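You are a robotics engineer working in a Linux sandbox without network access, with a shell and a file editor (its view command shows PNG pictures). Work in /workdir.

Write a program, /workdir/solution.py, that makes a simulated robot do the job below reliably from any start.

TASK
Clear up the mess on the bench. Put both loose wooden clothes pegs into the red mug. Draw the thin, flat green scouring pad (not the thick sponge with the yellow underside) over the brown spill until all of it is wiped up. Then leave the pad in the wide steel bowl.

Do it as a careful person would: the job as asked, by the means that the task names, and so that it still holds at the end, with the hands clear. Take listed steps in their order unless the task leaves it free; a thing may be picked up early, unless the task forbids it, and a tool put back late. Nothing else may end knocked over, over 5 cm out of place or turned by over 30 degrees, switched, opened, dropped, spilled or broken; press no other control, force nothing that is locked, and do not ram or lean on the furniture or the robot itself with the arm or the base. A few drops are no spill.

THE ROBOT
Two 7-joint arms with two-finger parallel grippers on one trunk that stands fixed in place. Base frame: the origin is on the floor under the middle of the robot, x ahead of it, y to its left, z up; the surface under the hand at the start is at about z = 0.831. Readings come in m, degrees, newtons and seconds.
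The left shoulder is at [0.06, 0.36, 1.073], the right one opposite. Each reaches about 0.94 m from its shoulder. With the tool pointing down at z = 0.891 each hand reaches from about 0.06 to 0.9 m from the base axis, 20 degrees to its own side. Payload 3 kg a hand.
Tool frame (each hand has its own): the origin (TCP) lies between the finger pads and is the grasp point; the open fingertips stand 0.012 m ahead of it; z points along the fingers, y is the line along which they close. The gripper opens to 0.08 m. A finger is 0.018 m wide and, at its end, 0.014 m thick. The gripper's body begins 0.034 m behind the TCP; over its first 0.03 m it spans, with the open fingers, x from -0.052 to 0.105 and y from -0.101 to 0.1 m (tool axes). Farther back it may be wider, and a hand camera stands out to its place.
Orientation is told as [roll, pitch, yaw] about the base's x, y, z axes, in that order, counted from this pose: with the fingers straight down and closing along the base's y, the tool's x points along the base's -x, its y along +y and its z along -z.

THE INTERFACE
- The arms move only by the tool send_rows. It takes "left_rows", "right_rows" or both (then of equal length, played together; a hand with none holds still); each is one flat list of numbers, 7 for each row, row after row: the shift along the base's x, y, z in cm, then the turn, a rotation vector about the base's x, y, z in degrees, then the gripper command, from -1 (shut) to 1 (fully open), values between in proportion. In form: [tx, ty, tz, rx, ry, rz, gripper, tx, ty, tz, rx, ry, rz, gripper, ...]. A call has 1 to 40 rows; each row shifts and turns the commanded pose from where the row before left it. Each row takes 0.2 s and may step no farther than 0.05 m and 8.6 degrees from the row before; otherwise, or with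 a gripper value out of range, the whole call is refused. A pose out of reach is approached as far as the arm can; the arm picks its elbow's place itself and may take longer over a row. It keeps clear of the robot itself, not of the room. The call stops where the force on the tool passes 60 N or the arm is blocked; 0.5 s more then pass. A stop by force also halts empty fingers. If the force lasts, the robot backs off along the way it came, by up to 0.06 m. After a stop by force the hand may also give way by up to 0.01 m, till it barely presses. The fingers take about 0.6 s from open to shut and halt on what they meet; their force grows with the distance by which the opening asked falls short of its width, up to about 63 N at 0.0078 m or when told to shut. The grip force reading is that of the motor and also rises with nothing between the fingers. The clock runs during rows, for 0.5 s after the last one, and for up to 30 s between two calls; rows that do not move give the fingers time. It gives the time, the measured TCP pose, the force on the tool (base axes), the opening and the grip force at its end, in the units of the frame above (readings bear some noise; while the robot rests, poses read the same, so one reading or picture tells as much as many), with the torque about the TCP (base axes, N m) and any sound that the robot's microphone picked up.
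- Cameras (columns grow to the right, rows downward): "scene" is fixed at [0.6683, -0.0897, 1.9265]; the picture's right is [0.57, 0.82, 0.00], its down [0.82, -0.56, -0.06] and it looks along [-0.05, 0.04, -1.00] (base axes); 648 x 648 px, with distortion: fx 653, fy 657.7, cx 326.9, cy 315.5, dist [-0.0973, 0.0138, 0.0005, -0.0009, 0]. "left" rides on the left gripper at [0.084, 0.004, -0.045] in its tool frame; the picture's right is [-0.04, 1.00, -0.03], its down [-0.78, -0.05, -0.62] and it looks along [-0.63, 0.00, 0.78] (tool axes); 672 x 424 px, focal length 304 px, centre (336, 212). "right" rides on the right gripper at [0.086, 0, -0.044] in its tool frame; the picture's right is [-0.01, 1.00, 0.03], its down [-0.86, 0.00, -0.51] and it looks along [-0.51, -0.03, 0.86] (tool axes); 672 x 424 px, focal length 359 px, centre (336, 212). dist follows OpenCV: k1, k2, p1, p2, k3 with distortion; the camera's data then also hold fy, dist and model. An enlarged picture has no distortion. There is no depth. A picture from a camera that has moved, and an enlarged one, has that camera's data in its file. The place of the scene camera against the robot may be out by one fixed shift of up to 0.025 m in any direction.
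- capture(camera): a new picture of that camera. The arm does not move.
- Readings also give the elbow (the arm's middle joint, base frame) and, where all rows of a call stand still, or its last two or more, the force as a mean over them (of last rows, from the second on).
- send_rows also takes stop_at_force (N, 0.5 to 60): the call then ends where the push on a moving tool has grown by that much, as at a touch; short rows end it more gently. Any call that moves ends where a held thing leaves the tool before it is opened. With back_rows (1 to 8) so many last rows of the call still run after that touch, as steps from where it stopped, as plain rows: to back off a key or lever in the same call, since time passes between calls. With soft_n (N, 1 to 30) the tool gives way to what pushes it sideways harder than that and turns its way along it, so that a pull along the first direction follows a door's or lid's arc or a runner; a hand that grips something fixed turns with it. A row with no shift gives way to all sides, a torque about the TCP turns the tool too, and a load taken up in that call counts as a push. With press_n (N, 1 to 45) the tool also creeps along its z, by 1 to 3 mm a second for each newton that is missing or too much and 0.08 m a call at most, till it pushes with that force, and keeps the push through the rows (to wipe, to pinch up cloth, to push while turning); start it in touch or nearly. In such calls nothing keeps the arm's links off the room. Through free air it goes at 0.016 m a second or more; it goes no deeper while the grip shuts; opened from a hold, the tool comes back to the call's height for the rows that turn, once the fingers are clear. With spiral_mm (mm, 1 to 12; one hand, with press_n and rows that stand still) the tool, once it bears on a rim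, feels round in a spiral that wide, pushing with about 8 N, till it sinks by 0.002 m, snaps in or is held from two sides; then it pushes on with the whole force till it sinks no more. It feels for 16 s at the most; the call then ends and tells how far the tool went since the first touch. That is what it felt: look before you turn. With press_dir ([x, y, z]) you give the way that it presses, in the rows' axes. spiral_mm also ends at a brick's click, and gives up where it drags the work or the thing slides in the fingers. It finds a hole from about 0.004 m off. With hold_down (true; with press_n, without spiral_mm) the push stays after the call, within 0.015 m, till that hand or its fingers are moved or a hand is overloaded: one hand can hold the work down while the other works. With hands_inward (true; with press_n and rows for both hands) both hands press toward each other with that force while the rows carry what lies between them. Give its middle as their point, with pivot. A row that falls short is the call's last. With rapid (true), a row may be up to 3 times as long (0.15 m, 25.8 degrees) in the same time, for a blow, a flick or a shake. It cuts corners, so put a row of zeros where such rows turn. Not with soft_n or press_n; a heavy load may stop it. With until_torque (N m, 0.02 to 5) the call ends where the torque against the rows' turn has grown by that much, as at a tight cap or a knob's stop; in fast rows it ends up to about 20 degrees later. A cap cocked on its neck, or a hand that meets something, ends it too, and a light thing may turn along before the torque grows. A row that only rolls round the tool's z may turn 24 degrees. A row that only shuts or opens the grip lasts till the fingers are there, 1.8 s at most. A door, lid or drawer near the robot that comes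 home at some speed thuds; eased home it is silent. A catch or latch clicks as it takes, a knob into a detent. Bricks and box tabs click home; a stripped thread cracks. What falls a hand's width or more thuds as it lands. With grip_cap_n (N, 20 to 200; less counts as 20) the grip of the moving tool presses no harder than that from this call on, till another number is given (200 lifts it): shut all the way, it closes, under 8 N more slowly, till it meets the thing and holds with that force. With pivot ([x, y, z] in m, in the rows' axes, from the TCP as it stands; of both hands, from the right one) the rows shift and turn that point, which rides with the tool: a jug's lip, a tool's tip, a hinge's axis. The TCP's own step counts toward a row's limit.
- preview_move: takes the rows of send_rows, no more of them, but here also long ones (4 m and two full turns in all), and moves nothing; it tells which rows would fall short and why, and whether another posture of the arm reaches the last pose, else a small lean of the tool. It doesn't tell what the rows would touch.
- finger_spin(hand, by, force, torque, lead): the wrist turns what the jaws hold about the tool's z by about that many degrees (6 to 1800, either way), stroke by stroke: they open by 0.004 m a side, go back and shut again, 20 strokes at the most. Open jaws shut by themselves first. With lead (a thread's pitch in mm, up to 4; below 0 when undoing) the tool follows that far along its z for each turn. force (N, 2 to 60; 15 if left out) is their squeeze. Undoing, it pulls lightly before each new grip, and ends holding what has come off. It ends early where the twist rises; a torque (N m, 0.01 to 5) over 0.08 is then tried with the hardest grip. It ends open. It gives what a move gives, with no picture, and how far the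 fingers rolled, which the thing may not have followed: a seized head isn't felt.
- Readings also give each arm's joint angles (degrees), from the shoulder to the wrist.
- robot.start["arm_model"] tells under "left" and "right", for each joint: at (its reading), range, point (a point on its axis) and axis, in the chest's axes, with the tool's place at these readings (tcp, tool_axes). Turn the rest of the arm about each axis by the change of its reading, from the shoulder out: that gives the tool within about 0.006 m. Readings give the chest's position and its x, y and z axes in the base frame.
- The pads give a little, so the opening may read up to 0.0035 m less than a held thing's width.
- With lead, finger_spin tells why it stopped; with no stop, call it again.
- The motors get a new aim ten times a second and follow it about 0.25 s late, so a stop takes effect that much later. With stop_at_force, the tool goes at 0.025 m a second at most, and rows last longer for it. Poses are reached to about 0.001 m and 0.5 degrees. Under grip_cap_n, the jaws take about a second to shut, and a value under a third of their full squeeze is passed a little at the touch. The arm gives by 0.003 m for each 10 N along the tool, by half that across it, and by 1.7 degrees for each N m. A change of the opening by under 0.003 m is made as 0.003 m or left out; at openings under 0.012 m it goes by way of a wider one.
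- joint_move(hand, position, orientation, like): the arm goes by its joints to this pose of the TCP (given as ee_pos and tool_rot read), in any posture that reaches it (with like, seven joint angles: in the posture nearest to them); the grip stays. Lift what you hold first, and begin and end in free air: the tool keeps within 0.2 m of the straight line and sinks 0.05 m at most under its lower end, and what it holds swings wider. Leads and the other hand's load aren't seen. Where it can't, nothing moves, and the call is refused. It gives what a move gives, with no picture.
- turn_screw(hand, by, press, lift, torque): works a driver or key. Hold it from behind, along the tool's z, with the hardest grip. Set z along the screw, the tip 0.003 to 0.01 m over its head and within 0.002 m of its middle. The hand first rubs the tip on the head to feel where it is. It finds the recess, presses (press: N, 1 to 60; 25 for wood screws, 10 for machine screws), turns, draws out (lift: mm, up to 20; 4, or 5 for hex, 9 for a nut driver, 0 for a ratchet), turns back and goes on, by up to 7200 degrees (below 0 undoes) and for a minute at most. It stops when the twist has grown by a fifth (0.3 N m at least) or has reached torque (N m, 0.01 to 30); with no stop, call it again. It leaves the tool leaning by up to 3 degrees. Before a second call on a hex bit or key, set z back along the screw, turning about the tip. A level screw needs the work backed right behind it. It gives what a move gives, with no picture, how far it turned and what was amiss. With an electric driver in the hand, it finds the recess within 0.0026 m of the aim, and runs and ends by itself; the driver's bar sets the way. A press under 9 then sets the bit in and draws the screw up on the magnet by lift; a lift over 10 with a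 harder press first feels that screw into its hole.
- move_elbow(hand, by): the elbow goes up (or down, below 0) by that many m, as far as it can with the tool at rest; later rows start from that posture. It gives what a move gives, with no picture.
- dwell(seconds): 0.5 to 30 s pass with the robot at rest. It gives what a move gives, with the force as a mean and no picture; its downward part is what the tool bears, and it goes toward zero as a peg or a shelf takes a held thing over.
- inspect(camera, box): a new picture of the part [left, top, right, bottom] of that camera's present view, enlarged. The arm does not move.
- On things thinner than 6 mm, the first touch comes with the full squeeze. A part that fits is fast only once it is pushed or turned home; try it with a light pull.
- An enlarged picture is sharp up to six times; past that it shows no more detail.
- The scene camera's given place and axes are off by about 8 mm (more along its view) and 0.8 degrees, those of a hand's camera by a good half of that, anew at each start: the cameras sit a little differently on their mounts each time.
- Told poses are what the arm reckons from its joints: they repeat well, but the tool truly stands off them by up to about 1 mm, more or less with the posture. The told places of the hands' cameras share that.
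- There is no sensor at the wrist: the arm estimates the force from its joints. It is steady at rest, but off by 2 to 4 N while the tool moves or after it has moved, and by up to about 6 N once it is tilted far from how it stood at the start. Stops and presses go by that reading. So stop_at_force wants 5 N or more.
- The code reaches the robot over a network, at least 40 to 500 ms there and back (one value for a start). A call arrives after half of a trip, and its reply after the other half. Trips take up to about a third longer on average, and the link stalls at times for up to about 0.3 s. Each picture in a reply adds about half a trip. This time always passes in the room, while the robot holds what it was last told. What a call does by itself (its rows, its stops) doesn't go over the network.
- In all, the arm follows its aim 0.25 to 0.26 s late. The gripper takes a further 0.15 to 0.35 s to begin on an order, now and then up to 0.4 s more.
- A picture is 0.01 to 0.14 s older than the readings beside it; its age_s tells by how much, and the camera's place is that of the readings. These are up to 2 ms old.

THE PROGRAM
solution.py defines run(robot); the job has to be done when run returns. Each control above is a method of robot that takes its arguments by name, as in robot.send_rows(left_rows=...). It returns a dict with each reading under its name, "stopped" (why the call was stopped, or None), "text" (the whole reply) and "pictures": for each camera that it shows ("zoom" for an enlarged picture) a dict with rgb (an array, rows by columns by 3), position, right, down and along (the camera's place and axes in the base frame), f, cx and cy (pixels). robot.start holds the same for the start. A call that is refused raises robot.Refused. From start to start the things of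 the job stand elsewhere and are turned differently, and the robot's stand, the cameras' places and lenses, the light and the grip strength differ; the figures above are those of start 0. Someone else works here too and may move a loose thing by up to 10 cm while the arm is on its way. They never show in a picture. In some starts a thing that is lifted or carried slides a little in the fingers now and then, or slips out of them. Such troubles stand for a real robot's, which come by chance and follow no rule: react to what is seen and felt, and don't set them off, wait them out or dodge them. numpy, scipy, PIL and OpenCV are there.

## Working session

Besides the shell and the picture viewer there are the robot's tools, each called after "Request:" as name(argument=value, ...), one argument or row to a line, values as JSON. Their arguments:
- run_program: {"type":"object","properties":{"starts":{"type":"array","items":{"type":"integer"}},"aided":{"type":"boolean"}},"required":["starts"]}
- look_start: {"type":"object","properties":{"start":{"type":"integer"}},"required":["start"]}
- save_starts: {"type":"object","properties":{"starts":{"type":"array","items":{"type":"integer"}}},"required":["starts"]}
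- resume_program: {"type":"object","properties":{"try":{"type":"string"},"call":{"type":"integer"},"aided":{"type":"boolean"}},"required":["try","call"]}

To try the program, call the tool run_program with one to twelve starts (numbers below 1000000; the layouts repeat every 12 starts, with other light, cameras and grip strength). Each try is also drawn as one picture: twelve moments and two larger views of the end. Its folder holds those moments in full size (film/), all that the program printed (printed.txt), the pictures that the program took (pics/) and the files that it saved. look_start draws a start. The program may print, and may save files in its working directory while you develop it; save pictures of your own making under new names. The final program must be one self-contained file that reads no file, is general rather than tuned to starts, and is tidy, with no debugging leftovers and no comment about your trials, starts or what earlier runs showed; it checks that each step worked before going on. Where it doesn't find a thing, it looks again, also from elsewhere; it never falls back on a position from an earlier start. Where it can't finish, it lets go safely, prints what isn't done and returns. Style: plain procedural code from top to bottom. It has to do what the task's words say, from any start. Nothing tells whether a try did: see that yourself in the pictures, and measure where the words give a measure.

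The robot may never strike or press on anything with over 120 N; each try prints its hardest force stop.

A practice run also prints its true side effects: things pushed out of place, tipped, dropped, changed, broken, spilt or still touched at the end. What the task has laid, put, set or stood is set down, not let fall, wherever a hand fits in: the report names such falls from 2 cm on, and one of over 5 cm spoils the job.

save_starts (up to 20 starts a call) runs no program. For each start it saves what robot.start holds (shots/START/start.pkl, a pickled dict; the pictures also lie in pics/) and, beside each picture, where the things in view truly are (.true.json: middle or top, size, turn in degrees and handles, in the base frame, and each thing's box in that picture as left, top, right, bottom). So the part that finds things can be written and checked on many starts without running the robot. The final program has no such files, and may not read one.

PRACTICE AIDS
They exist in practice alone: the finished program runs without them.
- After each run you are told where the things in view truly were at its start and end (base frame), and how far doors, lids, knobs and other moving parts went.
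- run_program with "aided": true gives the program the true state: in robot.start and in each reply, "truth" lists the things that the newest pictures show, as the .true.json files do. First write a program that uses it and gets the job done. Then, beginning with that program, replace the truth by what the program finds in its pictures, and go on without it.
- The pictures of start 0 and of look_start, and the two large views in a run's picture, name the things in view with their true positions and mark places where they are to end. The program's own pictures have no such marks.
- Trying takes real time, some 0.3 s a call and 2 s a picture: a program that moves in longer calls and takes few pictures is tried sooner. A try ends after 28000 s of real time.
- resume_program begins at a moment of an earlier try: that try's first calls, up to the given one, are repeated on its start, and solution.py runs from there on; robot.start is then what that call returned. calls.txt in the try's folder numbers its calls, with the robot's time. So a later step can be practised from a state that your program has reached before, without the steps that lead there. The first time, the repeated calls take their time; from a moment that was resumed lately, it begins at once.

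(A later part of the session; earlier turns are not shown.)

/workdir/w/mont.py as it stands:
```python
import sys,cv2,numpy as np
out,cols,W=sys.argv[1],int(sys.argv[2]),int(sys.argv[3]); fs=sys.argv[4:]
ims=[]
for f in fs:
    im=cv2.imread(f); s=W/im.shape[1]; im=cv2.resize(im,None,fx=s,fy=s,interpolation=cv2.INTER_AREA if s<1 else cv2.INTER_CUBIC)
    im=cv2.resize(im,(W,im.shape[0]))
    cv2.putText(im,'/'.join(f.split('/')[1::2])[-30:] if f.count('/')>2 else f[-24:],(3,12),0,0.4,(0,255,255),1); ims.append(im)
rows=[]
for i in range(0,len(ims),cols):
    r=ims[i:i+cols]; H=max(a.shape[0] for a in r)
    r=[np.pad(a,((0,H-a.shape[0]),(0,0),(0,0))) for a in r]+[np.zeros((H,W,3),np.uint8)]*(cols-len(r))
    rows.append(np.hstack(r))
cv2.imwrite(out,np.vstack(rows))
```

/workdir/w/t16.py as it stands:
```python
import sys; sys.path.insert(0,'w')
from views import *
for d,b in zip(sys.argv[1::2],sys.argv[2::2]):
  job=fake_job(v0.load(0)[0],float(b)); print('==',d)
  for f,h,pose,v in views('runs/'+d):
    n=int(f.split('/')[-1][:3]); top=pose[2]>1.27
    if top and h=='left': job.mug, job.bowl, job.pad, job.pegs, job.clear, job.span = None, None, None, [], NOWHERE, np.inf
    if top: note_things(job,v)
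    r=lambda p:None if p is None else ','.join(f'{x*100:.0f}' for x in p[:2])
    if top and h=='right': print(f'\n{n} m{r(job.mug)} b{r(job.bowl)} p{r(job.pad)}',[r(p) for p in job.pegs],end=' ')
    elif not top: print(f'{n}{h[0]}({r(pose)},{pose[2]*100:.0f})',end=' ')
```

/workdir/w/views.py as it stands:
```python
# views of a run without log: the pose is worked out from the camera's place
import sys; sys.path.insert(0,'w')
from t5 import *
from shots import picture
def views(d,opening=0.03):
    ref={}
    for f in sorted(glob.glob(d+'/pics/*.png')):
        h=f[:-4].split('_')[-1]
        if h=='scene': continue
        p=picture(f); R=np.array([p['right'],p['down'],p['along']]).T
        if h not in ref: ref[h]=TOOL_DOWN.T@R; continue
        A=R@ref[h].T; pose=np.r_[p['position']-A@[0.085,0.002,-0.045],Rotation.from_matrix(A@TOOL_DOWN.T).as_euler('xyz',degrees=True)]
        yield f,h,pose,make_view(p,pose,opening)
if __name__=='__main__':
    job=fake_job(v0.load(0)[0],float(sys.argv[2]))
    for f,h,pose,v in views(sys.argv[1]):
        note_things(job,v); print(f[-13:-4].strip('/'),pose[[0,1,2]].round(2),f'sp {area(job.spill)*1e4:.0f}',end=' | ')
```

```bash
cd /workdir && md5sum solution.py w/final_v7.py
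```

```text
56d74a0b57145fb60f8f69bf940d1a25  solution.py
56d74a0b57145fb60f8f69bf940d1a25  w/final_v7.py
```

Request:
run_program(
  starts=[513600,513601,513602,513603,513604,513605,513606,513607,513608,513609,513610,513611],
)

```text
start 513600: the program ran to its end; ended at 235 s after 108 calls; force stops 0; side effects: none; picture: runs/044_start513600/film.png
truly, at the start (base frame, m): clothes peg middle [0.747, 0.051, 0.836], turned -52.0 degrees; bath mug middle [0.622, 0.251, 0.89], turned -62.0 degrees; clothes peg middle [0.523, -0.107, 0.836], turned 70.0 degrees; scouring pad middle [0.678, -0.107, 0.836]; steel bowl middle [0.723, -0.365, 0.877], turned -180.0 degrees; soap box lid middle [0.599, 0.404, 0.845], turned -180.0 degrees; peg jaw middle [0.519, -0.101, 0.836], turned to -0.0 degrees (shut 0.0, open 14.0)
truly, at the end (base frame, m): clothes peg middle [0.631, 0.233, 0.84], turned -53.0 degrees; bath mug middle [0.622, 0.252, 0.89], turned -62.0 degrees; clothes peg middle [0.646, 0.23, 0.849], turned 64.0 degrees; scouring pad middle [0.724, -0.368, 0.875]; steel bowl middle [0.723, -0.365, 0.877], turned -180.0 degrees
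truly, parts that move: peg jaw turns from 0 (shut) to 14 (open) degrees: -0 at the start, -0 to -0 on the way, -0 at the end; peg jaw turns from 0 (shut) to 14 (open) degrees: -0 at the start, -0 to -0 on the way, -0 at the end; peg jaw turns from 0 (shut) to 14 (open) degrees: -0 at the start, -0 to -0 on the way, -0 at the end; right bench cupboard door turns from 0 (shut) to 108 (open) degrees: 0 at the start, 0 to 0 on the way, 0 at the end; peg jaw turns from 0 (shut) to 14 (open) degrees: -0 at the start, -0 to -0 on the way, -0 at the end; peg jaw turns from 0 (shut) to 14 (open) degrees: -0 at the start, -0 to -0 on the way, -0 at the end; peg jaw turns from 0 (shut) to 14 (open) degrees: -0 at the start, -0 to -0 on the way, -0 at the end; peg jaw turns from 0 (shut) to 14 (open) degrees: -0 at the start, -0 to -0 on the way, -0 at the end
Done.

start 513601: the program ran to its end; ended at 277 s after 114 calls; force stops 0; side effects: none; picture: runs/044_start513601/film.png
truly, at the start (base frame, m): clothes peg middle [0.626, 0.069, 0.834], turned -157.0 degrees; bath mug middle [0.544, 0.214, 0.887], turned 64.0 degrees; clothes peg middle [0.532, -0.121, 0.834], turned -154.0 degrees; scouring pad middle [0.678, -0.025, 0.833]; steel bowl middle [0.701, -0.348, 0.875], turned 178.0 degrees; peg jaw middle [0.53, -0.128, 0.833], turned to -0.0 degrees (shut 0.0, open 14.0); peg jaw middle [0.624, 0.062, 0.833], turned to -0.0 degrees (shut 0.0, open 14.0)
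truly, at the end (base frame, m): clothes peg middle [0.555, 0.242, 0.838], turned -167.0 degrees; bath mug middle [0.544, 0.214, 0.887], turned 64.0 degrees; clothes peg middle [0.553, 0.227, 0.838], turned -165.0 degrees; scouring pad middle [0.703, -0.348, 0.872]; steel bowl middle [0.701, -0.348, 0.875], turned 178.0 degrees
truly, parts that move: peg jaw turns from 0 (shut) to 14 (open) degrees: -0 at the start, -0 to -0 on the way, -0 at the end; peg jaw turns from 0 (shut) to 14 (open) degrees: -0 at the start, -0 to -0 on the way, -0 at the end; peg jaw turns from 0 (shut) to 14 (open) degrees: -0 at the start, -0 to -0 on the way, -0 at the end; top bench chest drawer slides from 0 (shut) to 535 (open) mm: -0 at the start, -0 to -0 on the way, -0 at the end; right bench cupboard door turns from 0 (shut) to 108 (open) degrees: 0 at the start, 0 to 0 on the way, 0 at the end; peg jaw turns from 0 (shut) to 14 (open) degrees: -0 at the start, -0 to -0 on the way, -0 at the end; peg jaw turns from 0 (shut) to 14 (open) degrees: -0 at the start, -0 to -0 on the way, -0 at the end; peg jaw turns from 0 (shut) to 14 (open) degrees: -0 at the start, -0 to -0 on the way, -0 at the end
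Done.

start 513602: the program ran to its end; ended at 232 s after 109 calls; force stops 0; side effects: none; picture: runs/044_start513602/film.png
truly, at the start (base frame, m): clothes peg middle [0.692, 0.088, 0.832], turned -1.0 degrees; bath mug middle [0.589, 0.301, 0.885], turned -95.0 degrees; clothes peg middle [0.535, -0.055, 0.832], turned 107.0 degrees; scouring pad middle [0.683, -0.071, 0.831]; steel bowl middle [0.753, -0.29, 0.873], turned -175.0 degrees; peg jaw middle [0.528, -0.052, 0.831], turned to -0.0 degrees (shut 0.0, open 14.0)
truly, at the end (base frame, m): clothes peg middle [0.585, 0.283, 0.836], turned -12.0 degrees; bath mug middle [0.589, 0.301, 0.885], turned -95.0 degrees; clothes peg middle [0.589, 0.28, 0.846], turned 117.0 degrees; scouring pad middle [0.755, -0.287, 0.87]; steel bowl middle [0.753, -0.29, 0.873], turned -175.0 degrees
truly, parts that move: peg jaw turns from 0 (shut) to 14 (open) degrees: -0 at the start, -0 to -0 on the way, -0 at the end; peg jaw turns from 0 (shut) to 14 (open) degrees: -0 at the start, -0 to -0 on the way, -0 at the end; peg jaw turns from 0 (shut) to 14 (open) degrees: -0 at the start, -0 to -0 on the way, -0 at the end; right bench cupboard door turns from 0 (shut) to 108 (open) degrees: 0 at the start, 0 to 0 on the way, 0 at the end; top bench chest drawer slides from 0 (shut) to 535 (open) mm: -0 at the start, -0 to -0 on the way, -0 at the end; peg jaw turns from 0 (shut) to 14 (open) degrees: -0 at the start, -0 to -0 on the way, -0 at the end; peg jaw turns from 0 (shut) to 14 (open) degrees: -0 at the start, -0 to -0 on the way, -0 at the end; peg jaw turns from 0 (shut) to 14 (open) degrees: -0 at the start, -0 to -0 on the way, -0 at the end
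Done.

start 513603: the program ran to its end; ended at 282 s after 121 calls; force stops 0; side effects: none; picture: runs/044_start513603/film.png
truly, at the start (base frame, m): clothes peg middle [0.803, -0.113, 0.837], turned -24.0 degrees; bath mug middle [0.657, 0.23, 0.89], turned -154.0 degrees; clothes peg middle [0.599, 0.105, 0.837], turned -9.0 degrees; scouring pad middle [0.625, -0.089, 0.836]; steel bowl middle [0.711, -0.325, 0.878], turned 177.0 degrees; peg jaw middle [0.605, 0.11, 0.836], turned to -0.0 degrees (shut 0.0, open 14.0); peg jaw middle [0.81, -0.109, 0.836], turned to -0.0 degrees (shut 0.0, open 14.0)
truly, at the end (base frame, m): clothes peg middle [0.641, 0.214, 0.84], turned 17.0 degrees; bath mug middle [0.657, 0.23, 0.89], turned -154.0 degrees; clothes peg middle [0.628, 0.235, 0.841], turned 31.0 degrees; scouring pad middle [0.705, -0.323, 0.875]; steel bowl middle [0.711, -0.325, 0.878], turned 177.0 degrees
truly, parts that move: peg jaw turns from 0 (shut) to 14 (open) degrees: -0 at the start, -0 to -0 on the way, -0 at the end; peg jaw turns from 0 (shut) to 14 (open) degrees: -0 at the start, -0 to -0 on the way, -0 at the end; peg jaw turns from 0 (shut) to 14 (open) degrees: -0 at the start, -0 to -0 on the way, -0 at the end; top bench chest drawer slides from 0 (shut) to 535 (open) mm: 0 at the start, 0 to 0 on the way, 0 at the end; right bench cupboard door turns from 0 (shut) to 108 (open) degrees: 0 at the start, 0 to 0 on the way, 0 at the end; peg jaw turns from 0 (shut) to 14 (open) degrees: 0.2 at the start, 0.2 to 0.2 on the way, 0.2 at the end; peg jaw turns from 0 (shut) to 14 (open) degrees: 0.2 at the start, 0.2 to 0.2 on the way, 0.2 at the end; peg jaw turns from 0 (shut) to 14 (open) degrees: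 -0 at the start, -0 to -0 on the way, -0 at the end
Done.

start 513604: the program ran to its end; ended at 312 s after 132 calls; force stops 0; side effects: none; picture: runs/044_start513604/film.png
truly, at the start (base frame, m): clothes peg middle [0.925, 0.097, 0.843], turned -33.0 degrees; bath mug middle [0.644, 0.322, 0.896], turned 123.0 degrees; clothes peg middle [0.558, 0.167, 0.843], turned 65.0 degrees; scouring pad middle [0.625, -0.049, 0.842]; steel bowl middle [0.702, -0.286, 0.884], turned 175.0 degrees; peg jaw middle [0.555, 0.173, 0.842], turned to -0.0 degrees (shut 0.0, open 14.0)
truly, at the end (base frame, m): clothes peg middle [0.626, 0.334, 0.85], turned -53.0 degrees; bath mug middle [0.644, 0.322, 0.896], turned 123.0 degrees; clothes peg middle [0.643, 0.344, 0.847], turned 115.0 degrees; scouring pad middle [0.702, -0.288, 0.881]; steel bowl middle [0.702, -0.286, 0.884], turned 175.0 degrees
truly, parts that move: peg jaw turns from 0 (shut) to 14 (open) degrees: -0 at the start, -0 to 0.6 on the way, 0.6 at the end; peg jaw turns from 0 (shut) to 14 (open) degrees: -0 at the start, -0 to -0 on the way, -0 at the end; peg jaw turns from 0 (shut) to 14 (open) degrees: -0 at the start, -0 to -0 on the way, -0 at the end; right bench cupboard door turns from 0 (shut) to 108 (open) degrees: 0 at the start, 0 to 0 on the way, 0 at the end; top bench chest drawer slides from 0 (shut) to 535 (open) mm: -0 at the start, -0 to -0 on the way, -0 at the end; peg jaw turns from 0 (shut) to 14 (open) degrees: -0 at the start, -0 to -0 on the way, -0 at the end; peg jaw turns from 0 (shut) to 14 (open) degrees: -0 at the start, -0 to -0 on the way, -0 at the end; peg jaw turns from 0 (shut) to 14 (open) degrees: -0 at the start, -0 to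 -0 on the way, -0 at the end
Done.

start 513605: the program ran to its end; ended at 342 s after 128 calls; force stops 0; side effects: none; picture: runs/044_start513605/film.png
truly, at the start (base frame, m): clothes peg middle [0.768, 0.051, 0.832], turned -6.0 degrees; bath mug middle [0.643, 0.265, 0.886], turned -68.0 degrees; clothes peg middle [0.822, -0.103, 0.832], turned -90.0 degrees; scouring pad middle [0.676, -0.007, 0.831]; steel bowl middle [0.792, -0.312, 0.873], turned -178.0 degrees; peg jaw middle [0.773, 0.056, 0.832], turned to -0.0 degrees (shut 0.0, open 14.0); bar of soap middle [0.89, 0.224, 0.844], turned -175.0 degrees; bar of soap middle [0.885, 0.275, 0.844], turned 180.0 degrees; soap box lid middle [0.649, 0.455, 0.841], turned -178.0 degrees; soap saucer middle [0.887, 0.25, 0.834], turned -178.0 degrees
truly, at the end (base frame, m): clothes peg middle [0.65, 0.232, 0.836], turned -12.0 degrees; bath mug middle [0.643, 0.265, 0.886], turned -68.0 degrees; clothes peg middle [0.643, 0.238, 0.846], turned -34.0 degrees; scouring pad middle [0.789, -0.308, 0.871]; steel bowl middle [0.792, -0.312, 0.873], turned -178.0 degrees
truly, parts that move: peg jaw turns from 0 (shut) to 14 (open) degrees: -0 at the start, -0 to -0 on the way, -0 at the end; peg jaw turns from 0 (shut) to 14 (open) degrees: -0 at the start, -0 to -0 on the way, -0 at the end; peg jaw turns from 0 (shut) to 14 (open) degrees: -0 at the start, -0 to -0 on the way, -0 at the end; top bench chest drawer slides from 0 (shut) to 535 (open) mm: -0 at the start, -0 to -0 on the way, -0 at the end; second bench chest drawer slides from 0 (shut) to 535 (open) mm: 0 at the start, 0 to 0 on the way, 0 at the end; right bench cupboard door turns from 0 (shut) to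 108 (open) degrees: 0 at the start, 0 to 0 on the way, 0 at the end; peg jaw turns from 0 (shut) to 14 (open) degrees: -0 at the start, -0 to -0 on the way, -0 at the end; peg jaw turns from 0 (shut) to 14 (open) degrees: -0 at the start, -0 to -0 on the way, -0 at the end
Done.

start 513606: the program ran to its end; ended at 307 s after 132 calls; force stops 0; side effects: none; picture: runs/044_start513606/film.png
truly, at the start (base frame, m): clothes peg middle [0.747, 0.011, 0.834], turned 82.0 degrees; bath mug middle [0.538, 0.234, 0.888], turned 24.0 degrees; clothes peg middle [0.556, 0.106, 0.834], turned 167.0 degrees; scouring pad middle [0.609, -0.02, 0.833]; steel bowl middle [0.716, -0.278, 0.875], turned -178.0 degrees; peg jaw middle [0.55, 0.102, 0.834], turned to -0.0 degrees (shut 0.0, open 14.0)
truly, at the end (base frame, m): clothes peg middle [0.57, 0.239, 0.837], turned 77.0 degrees; bath mug middle [0.538, 0.234, 0.888], turned 24.0 degrees; clothes peg middle [0.559, 0.256, 0.847], turned 167.0 degrees; scouring pad middle [0.714, -0.279, 0.873]; steel bowl middle [0.716, -0.278, 0.875], turned -178.0 degrees
truly, parts that move: peg jaw turns from 0 (shut) to 14 (open) degrees: -0 at the start, -0 to -0 on the way, -0 at the end; peg jaw turns from 0 (shut) to 14 (open) degrees: -0 at the start, -0 to -0 on the way, -0 at the end; peg jaw turns from 0 (shut) to 14 (open) degrees: -0 at the start, -0 to -0 on the way, -0 at the end; top bench chest drawer slides from 0 (shut) to 535 (open) mm: -0 at the start, -0 to -0 on the way, -0 at the end; peg jaw turns from 0 (shut) to 14 (open) degrees: -0 at the start, -0 to -0 on the way, -0 at the end; peg jaw turns from 0 (shut) to 14 (open) degrees: -0 at the start, -0 to -0 on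 the way, -0 at the end; peg jaw turns from 0 (shut) to 14 (open) degrees: -0 at the start, -0 to -0 on the way, -0 at the end; peg jaw turns from 0 (shut) to 14 (open) degrees: -0 at the start, -0 to -0 on the way, -0 at the end
Done.

start 513607: the program ran to its end; ended at 229 s after 109 calls; force stops 0; side effects: none; picture: runs/044_start513607/film.png
truly, at the start (base frame, m): clothes peg middle [0.532, -0.044, 0.849], turned 99.0 degrees; bath mug middle [0.672, 0.217, 0.902], turned 103.0 degrees; clothes peg middle [0.567, 0.063, 0.849], turned -45.0 degrees; scouring pad middle [0.653, -0.073, 0.848]; steel bowl middle [0.701, -0.304, 0.89], turned 177.0 degrees; bar of soap middle [0.838, 0.223, 0.86], turned -180.0 degrees; bar of soap middle [0.837, 0.275, 0.86], turned 175.0 degrees; soap saucer middle [0.838, 0.249, 0.85], turned 177.0 degrees; peg jaw middle [0.575, 0.064, 0.848], turned to -0.0 degrees (shut 0.0, open 14.0); soap box lid middle [0.615, 0.471, 0.857], turned 177.0 degrees; peg jaw middle [0.526, -0.04, 0.848], turned to -0.0 degrees (shut 0.0, open 14.0)
truly, at the end (base frame, m): bath mug middle [0.671, 0.217, 0.902], turned 103.0 degrees; clothes peg middle [0.661, 0.233, 0.853], turned -70.0 degrees; scouring pad middle [0.691, -0.293, 0.887]; steel bowl middle [0.701, -0.304, 0.89], turned 177.0 degrees
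truly, parts that move: peg jaw turns from 0 (shut) to 14 (open) degrees: -0 at the start, -0 to -0 on the way, -0 at the end; peg jaw turns from 0 (shut) to 14 (open) degrees: -0 at the start, -0 to -0 on the way, -0 at the end; peg jaw turns from 0 (shut) to 14 (open) degrees: -0 at the start, -0 to -0 on the way, -0 at the end; top bench chest drawer slides from 0 (shut) to 535 (open) mm: -0 at the start, -0 to -0 on the way, -0 at the end; right bench cupboard door turns from 0 (shut) to 108 (open) degrees: 0 at the start, 0 to 0 on the way, 0 at the end; peg jaw turns from 0 (shut) to 14 (open) degrees: -0 at the start, -0 to -0 on the way, -0 at the end; peg jaw turns from 0 (shut) to 14 (open) degrees: -0 at the start, -0 to -0 on the way, -0 at the end; peg jaw turns from 0 (shut) to 14 (open) degrees: -0 at the start, -0 to -0 on the way, -0 at the end
Done.

start 513608: the program ran to its end; ended at 295 s after 121 calls; force stops 0; side effects: none; picture: runs/044_start513608/film.png
truly, at the start (base frame, m): clothes peg middle [0.67, 0.106, 0.845], turned -37.0 degrees; bath mug middle [0.646, 0.267, 0.899], turned 99.0 degrees; clothes peg middle [0.51, 0.105, 0.845], turned 75.0 degrees; scouring pad middle [0.687, -0.077, 0.845]; steel bowl middle [0.716, -0.3, 0.886], turned -179.0 degrees; soap box lid middle [0.594, 0.486, 0.854], turned -159.0 degrees; peg jaw middle [0.506, 0.111, 0.845], turned to -0.0 degrees (shut 0.0, open 14.0); bar of soap middle [0.811, 0.286, 0.857], turned 179.0 degrees; peg jaw middle [0.677, 0.107, 0.845], turned to -0.0 degrees (shut 0.0, open 14.0); bar of soap middle [0.817, 0.235, 0.857], turned -176.0 degrees; soap saucer middle [0.814, 0.26, 0.847], turned -179.0 degrees
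truly, at the end (base frame, m): clothes peg middle [0.641, 0.298, 0.859], turned -11.0 degrees; bath mug middle [0.646, 0.267, 0.899], turned 99.0 degrees; clothes peg middle [0.647, 0.285, 0.849], turned 70.0 degrees; scouring pad middle [0.72, -0.298, 0.884]; steel bowl middle [0.716, -0.3, 0.886], turned -179.0 degrees
truly, parts that move: peg jaw turns from 0 (shut) to 14 (open) degrees: -0 at the start, -0 to -0 on the way, -0 at the end; peg jaw turns from 0 (shut) to 14 (open) degrees: -0 at the start, -0 to -0 on the way, -0 at the end; right bench cupboard door turns from 0 (shut) to 108 (open) degrees: 0 at the start, 0 to 0 on the way, 0 at the end; top bench chest drawer slides from 0 (shut) to 535 (open) mm: -0 at the start, -0 to -0 on the way, -0 at the end; peg jaw turns from 0 (shut) to 14 (open) degrees: -0 at the start, -0 to -0 on the way, -0 at the end; peg jaw turns from 0 (shut) to 14 (open) degrees: -0 at the start, -0 to -0 on the way, -0 at the end; peg jaw turns from 0 (shut) to 14 (open) degrees: -0 at the start, -0 to -0 on the way, -0 at the end; peg jaw turns from 0 (shut) to 14 (open) degrees: -0 at the start, -0 to -0 on the way, -0 at the end
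Done.

start 513609: the program ran to its end; ended at 286 s after 125 calls; force stops 0; side effects: none; picture: runs/044_start513609/film.png
truly, at the start (base frame, m): clothes peg middle [0.765, -0.018, 0.85], turned -128.0 degrees; bath mug middle [0.61, 0.154, 0.903], turned -72.0 degrees; clothes peg middle [0.828, 0.113, 0.85], turned 45.0 degrees; scouring pad middle [0.601, -0.017, 0.849]; steel bowl middle [0.701, -0.287, 0.891], turned 175.0 degrees
truly, at the end (base frame, m): clothes peg middle [0.621, 0.14, 0.854], turned -52.0 degrees; bath mug middle [0.611, 0.154, 0.903], turned -72.0 degrees; scouring pad middle [0.702, -0.288, 0.888]; steel bowl middle [0.701, -0.287, 0.891], turned 175.0 degrees
truly, parts that move: peg jaw turns from 0 (shut) to 14 (open) degrees: -0 at the start, -0 to -0 on the way, -0 at the end; peg jaw turns from 0 (shut) to 14 (open) degrees: -0 at the start, -0 to -0 on the way, -0 at the end; top bench chest drawer slides from 0 (shut) to 535 (open) mm: -0 at the start, -0 to -0 on the way, -0 at the end; second bench chest drawer slides from 0 (shut) to 535 (open) mm: 0 at the start, 0 to 0 on the way, 0 at the end; peg jaw turns from 0 (shut) to 14 (open) degrees: -0 at the start, -0 to -0 on the way, -0 at the end; peg jaw turns from 0 (shut) to 14 (open) degrees: -0 at the start, -0 to -0 on the way, -0 at the end; peg jaw turns from 0 (shut) to 14 (open) degrees: -0 at the start, -0 to -0 on the way, -0 at the end; peg jaw turns from 0 (shut) to 14 (open) degrees: -0 at the start, -0 to -0 on the way, -0 at the end
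Done.

start 513610: the program ran to its end; ended at 237 s after 95 calls; force stops 0; side effects: none; picture: runs/044_start513610/film.png
truly, at the start (base frame, m): clothes peg middle [0.639, 0.167, 0.836], turned -133.0 degrees; bath mug middle [0.6, 0.289, 0.889], turned -37.0 degrees; clothes peg middle [0.745, 0.143, 0.836], turned 84.0 degrees; scouring pad middle [0.642, -0.054, 0.835]; steel bowl middle [0.72, -0.288, 0.877], turned -178.0 degrees; peg jaw middle [0.64, 0.16, 0.835], turned to -0.0 degrees (shut 0.0, open 14.0)
truly, at the end (base frame, m): clothes peg middle [0.611, 0.278, 0.84], turned -115.0 degrees; bath mug middle [0.6, 0.289, 0.889], turned -37.0 degrees; clothes peg middle [0.628, 0.269, 0.84], turned 68.0 degrees; scouring pad middle [0.72, -0.286, 0.874]; steel bowl middle [0.72, -0.288, 0.877], turned -178.0 degrees
truly, parts that move: peg jaw turns from 0 (shut) to 14 (open) degrees: -0 at the start, -0 to -0 on the way, -0 at the end; peg jaw turns from 0 (shut) to 14 (open) degrees: -0 at the start, -0 to -0 on the way, -0 at the end; peg jaw turns from 0 (shut) to 14 (open) degrees: -0 at the start, -0 to -0 on the way, -0 at the end; right bench cupboard door turns from 0 (shut) to 108 (open) degrees: 0 at the start, 0 to 0 on the way, 0 at the end; top bench chest drawer slides from 0 (shut) to 535 (open) mm: 0 at the start, 0 to 0 on the way, 0 at the end; peg jaw turns from 0 (shut) to 14 (open) degrees: -0 at the start, -0 to -0 on the way, -0 at the end; peg jaw turns from 0 (shut) to 14 (open) degrees: -0 at the start, -0 to -0 on the way, -0 at the end; peg jaw turns from 0 (shut) to 14 (open) degrees: -0 at the start, -0 to -0 on the way, -0 at the end
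Done.

start 513611: the program ran to its end; ended at 392 s after 155 calls; force stops 0; side effects: none; picture: runs/044_start513611/film.png
truly, at the start (base frame, m): clothes peg middle [0.497, 0.19, 0.847], turned -161.0 degrees; bath mug middle [0.636, 0.254, 0.9], turned -175.0 degrees; clothes peg middle [0.524, 0.266, 0.847], turned -144.0 degrees; scouring pad middle [0.616, -0.031, 0.846]; steel bowl middle [0.727, -0.265, 0.888], turned -177.0 degrees; peg jaw middle [0.523, 0.259, 0.846], turned to -0.0 degrees (shut 0.0, open 14.0); peg jaw middle [0.495, 0.183, 0.846], turned to -0.0 degrees (shut 0.0, open 14.0); soap box lid middle [0.612, 0.483, 0.855], turned -121.0 degrees; bar of soap middle [0.804, 0.324, 0.858], turned -179.0 degrees; bar of soap middle [0.811, 0.273, 0.858], turned -174.0 degrees; soap saucer middle [0.808, 0.298, 0.848], turned -177.0 degrees
truly, at the end (base frame, m): clothes peg middle [0.607, 0.245, 0.851], turned 161.0 degrees; bath mug middle [0.632, 0.257, 0.9], turned -170.0 degrees; clothes peg middle [0.609, 0.26, 0.858], turned -157.0 degrees; scouring pad middle [0.722, -0.275, 0.885]; steel bowl middle [0.727, -0.265, 0.888], turned -177.0 degrees
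truly, parts that move: peg jaw turns from 0 (shut) to 14 (open) degrees: -0 at the start, -0 to -0 on the way, -0 at the end; peg jaw turns from 0 (shut) to 14 (open) degrees: -0 at the start, -0 to -0 on the way, -0 at the end; right bench cupboard door turns from 0 (shut) to 108 (open) degrees: 0 at the start, 0 to 0 on the way, 0 at the end; top bench chest drawer slides from 0 (shut) to 535 (open) mm: -0 at the start, -0 to -0 on the way, -0 at the end; peg jaw turns from 0 (shut) to 14 (open) degrees: -0 at the start, -0 to -0 on the way, -0 at the end; peg jaw turns from 0 (shut) to 14 (open) degrees: -0 at the start, -0 to -0 on the way, -0 at the end; peg jaw turns from 0 (shut) to 14 (open) degrees: -0 at the start, -0 to -0 on the way, -0 at the end; peg jaw turns from 0 (shut) to 14 (open) degrees: -0 at the start, -0 to -0 on the way, -0 at the end
Done.
```

```bash
cd /workdir && for a in "0 0.832" "1 0.829" "2 0.827" "3 0.832" "4 0.838" "5 0.827" "6 0.829" "7 0.844" "8 0.841" "9 0.845" "10 0.831" "11 0.842"; do set -- $a; python w/t16.py 044_start$((513600+$1)) $2 > /tmp/s$1.txt & done; wait; for i in 0 1 2 3 4 5 6 7 8 9 10 11; do echo -n "$i: "; tail -n +4 /tmp/s$i.txt | sed "s/^[0-9]* m[^ ]* b[^ ]* p[^ ]* //; s/'//g; s/,[0-9]*)/)/g; s/[0-9]*\([lr]\)(/\1(/g" | tr '\n' '|'; echo; done
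F=""; for i in 7 9; do n=$(grep -B1 -m1 '\[\]' /tmp/s$i.txt | head -1 | awk '{print $NF}' | sed 's/[lr].*//'); F="$F $(ls runs/044_start$((513600+i))/pics/$(printf %03d $n)_*.png)"; done
python w/mont.py w/m.png 5 330 runs/044_*/film/11_*.png $F; md5sum solution.py runs/044_start513611/solution.py
```

```text
0: [76,5, 53,-10] l(73,8) l(63,24) l(63,24) l(64,23) |[53,-10] r(52,-15) |[63,6] l(61,2) l(63,22) l(63,23) l(63,24) |[] |[] r(79,-10) |[] r(60,-10) r(66,-11) r(77,-9) |[] r(62,-11) r(61,-6) r(73,-44) r(72,-43) 
1: [63,6, 53,-12] r(59,6) l(59,5) l(55,22) l(55,22) l(56,23) |[53,-12] l(49,-14) |[56,-10] l(53,-12) l(55,22) l(56,22) l(56,23) |[] |[] r(76,-7) |[] r(59,-3) r(67,-2) r(76,-7) |[] r(61,-0) r(65,-2) r(64,-32) r(65,-32) 
2: [69,9, 53,-6] l(64,8) l(57,27) l(58,27) l(59,27) |[53,-6] l(52,-4) |[61,8] l(58,12) l(57,29) l(58,28) l(58,28) |[] |[] l(77,4) |[] l(64,-2) l(67,-6) l(77,4) |[] r(61,-3) r(62,1) r(75,-36) r(75,-35) 
3: [60,10, 81,-11] r(52,6) |[64,3, 81,-11] l(60,1) l(63,21) l(63,21) l(64,22) |[81,-11] r(77,-10) |[74,-1] l(71,2) l(63,23) l(63,23) l(63,22) |[] |[] r(78,-7) |[] r(62,-8) r(61,-8) r(78,-6) |[] r(63,-6) r(62,-3) r(72,-39) r(73,-38) 
4: [56,17, 93,10] r(55,13) |[66,11, 93,10] l(65,7) |[75,11, 93,10] l(74,15) l(62,36) l(63,34) l(63,34) |[93,10] l(86,13) |[77,10] l(73,10) l(62,34) l(63,34) l(64,34) |[] |[] l(78,4) |[] l(62,-4) l(62,-3) l(78,3) |[] r(60,1) r(63,3) r(66,-34) r(67,-33) 
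5: [77,4, 82,-11] l(72,5) l(63,24) l(65,25) l(65,24) |[82,-11] r(79,-7) |[61,-12] l(60,-8) |[64,-14] l(63,-10) l(64,26) l(65,25) l(65,24) |[] |[] r(80,-6) |[] r(64,3) r(67,3) r(79,-6) |[] r(67,-6) r(68,-2) r(78,-38) r(79,-37) 
6: [55,11, 75,1] r(72,-3) r(55,23) r(56,23) r(55,23) |[55,11] r(60,5) |[64,12] r(67,9) r(56,23) |[70,5] r(67,8) r(54,25) r(55,25) r(56,24) |[] |[] l(76,6) |[] l(57,4) l(59,-0) l(75,6) |[] r(65,-1) r(68,2) r(68,-34) r(69,-34) 
7: [57,6, 52,-4] l(54,8) l(66,24) l(67,24) l(67,23) |[52,-4] l(52,-0) |[59,6] l(59,9) l(67,25) l(67,24) l(67,23) |[] |[] r(77,-5) |[] r(64,-8) r(64,-6) r(76,-5) |[] r(57,-7) r(59,-3) r(67,-37) r(69,-37) 
8: [50,10, 67,10] l(63,13) |[50,10, 71,14] r(48,3) |[61,4, 71,14] l(59,-0) l(63,27) l(64,28) l(64,29) |[71,14] l(77,11) l(65,28) l(66,29) l(64,29) |[] |[] r(75,-3) |[] l(70,-2) l(69,-5) r(76,-4) |[] r(57,-5) r(60,-1) r(67,-37) r(68,-36) 
9: [83,10, 78,-2] r(75,-6) |[84,10, 79,-8] r(77,-3) r(60,14) r(61,14) r(61,13) |[83,10] l(78,6) l(61,11) l(62,13) l(63,13) |[] |[] r(78,-5) |[] l(58,-8) l(61,-2) |[] r(62,-4) r(60,-4) l(78,3) |[] r(73,-8) r(71,-4) r(73,-35) r(73,-34) 
10: [64,16, 75,14] l(75,10) l(62,26) l(63,27) l(63,28) |[64,16] l(62,10) l(62,26) l(62,26) l(63,28) |[] |[] l(76,3) |[] l(59,-5) l(62,-6) l(76,4) |[] r(56,-3) r(58,1) r(69,-35) r(70,-34) 
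11: [51,18, 53,26] l(45,11) r(42,15) l(44,15) |[53,26, 57,7] l(61,9) |[53,26, 64,10] l(60,12) l(60,25) l(61,24) l(61,24) |[53,26] l(60,20) |[53,26] l(49,23) l(67,20) l(68,21) l(69,21) |[] |[] l(67,17) |[] |[] l(77,6) |[] l(61,-3) l(61,-3) l(76,6) |[] |[] r(61,-5) r(61,1) r(72,-33) r(71,-33) |[] 
56d74a0b57145fb60f8f69bf940d1a25  solution.py
56d74a0b57145fb60f8f69bf940d1a25  runs/044_start513611/solution.py
```

View /workdir/w/m.png

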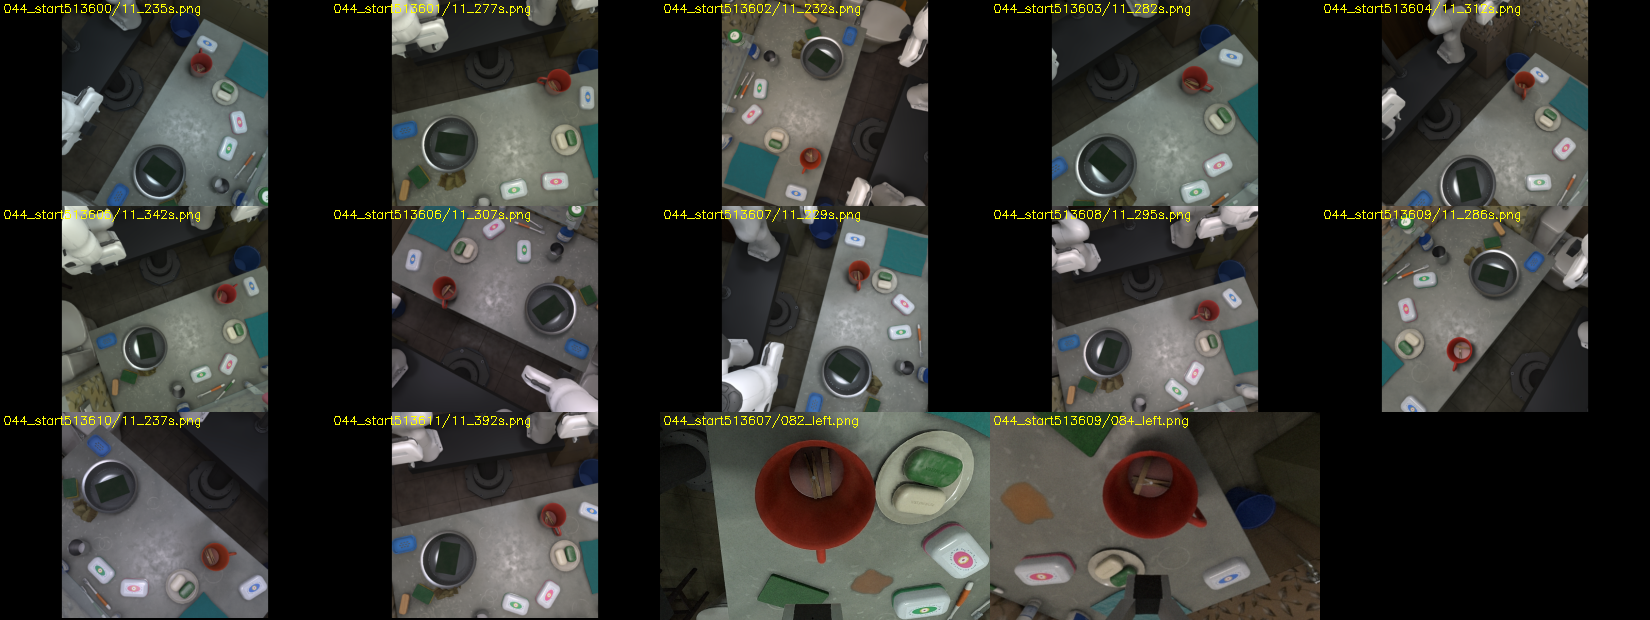

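```bash
cd /workdir && sed -n 6,7p /tmp/s6.txt; n=$(sed -n 6p /tmp/s6.txt | awk '{print $NF}' | sed 's/[lr].*//'); python w/mont.py w/m.png 1 448 runs/044_start513606/pics/$(printf %03d $n)_right.png; sed -n 52,68p runs/044_start513606/calls.txt | tr '\n' ';'
```

```text
64 m56,25 b72,-28 p61,-2 ['64,12'] 67r(67,9,101) 77r(56,23,106) 
89 m56,25 b72,-28 p61,-2 ['70,5'] 91r(67,8,101) 101r(54,25,106) 107r(55,25,92) 112r(56,24,106) 
52 122.0 s send_rows;53 127.6 s send_rows;54 130.2 s send_rows;55 133.4 s send_rows;56 135.8 s send_rows;57 139.3 s send_rows;58 139.4 s capture;59 142.9 s send_rows;60 144.0 s send_rows;61 150.6 s send_rows;62 153.1 s send_rows;63 154.3 s send_rows;64 160.0 s send_rows;65 162.5 s send_rows;66 162.7 s capture;67 163.5 s capture;68 169.3 s send_rows;
```

View /workdir/w/m.png

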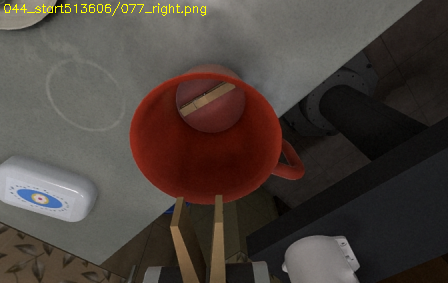

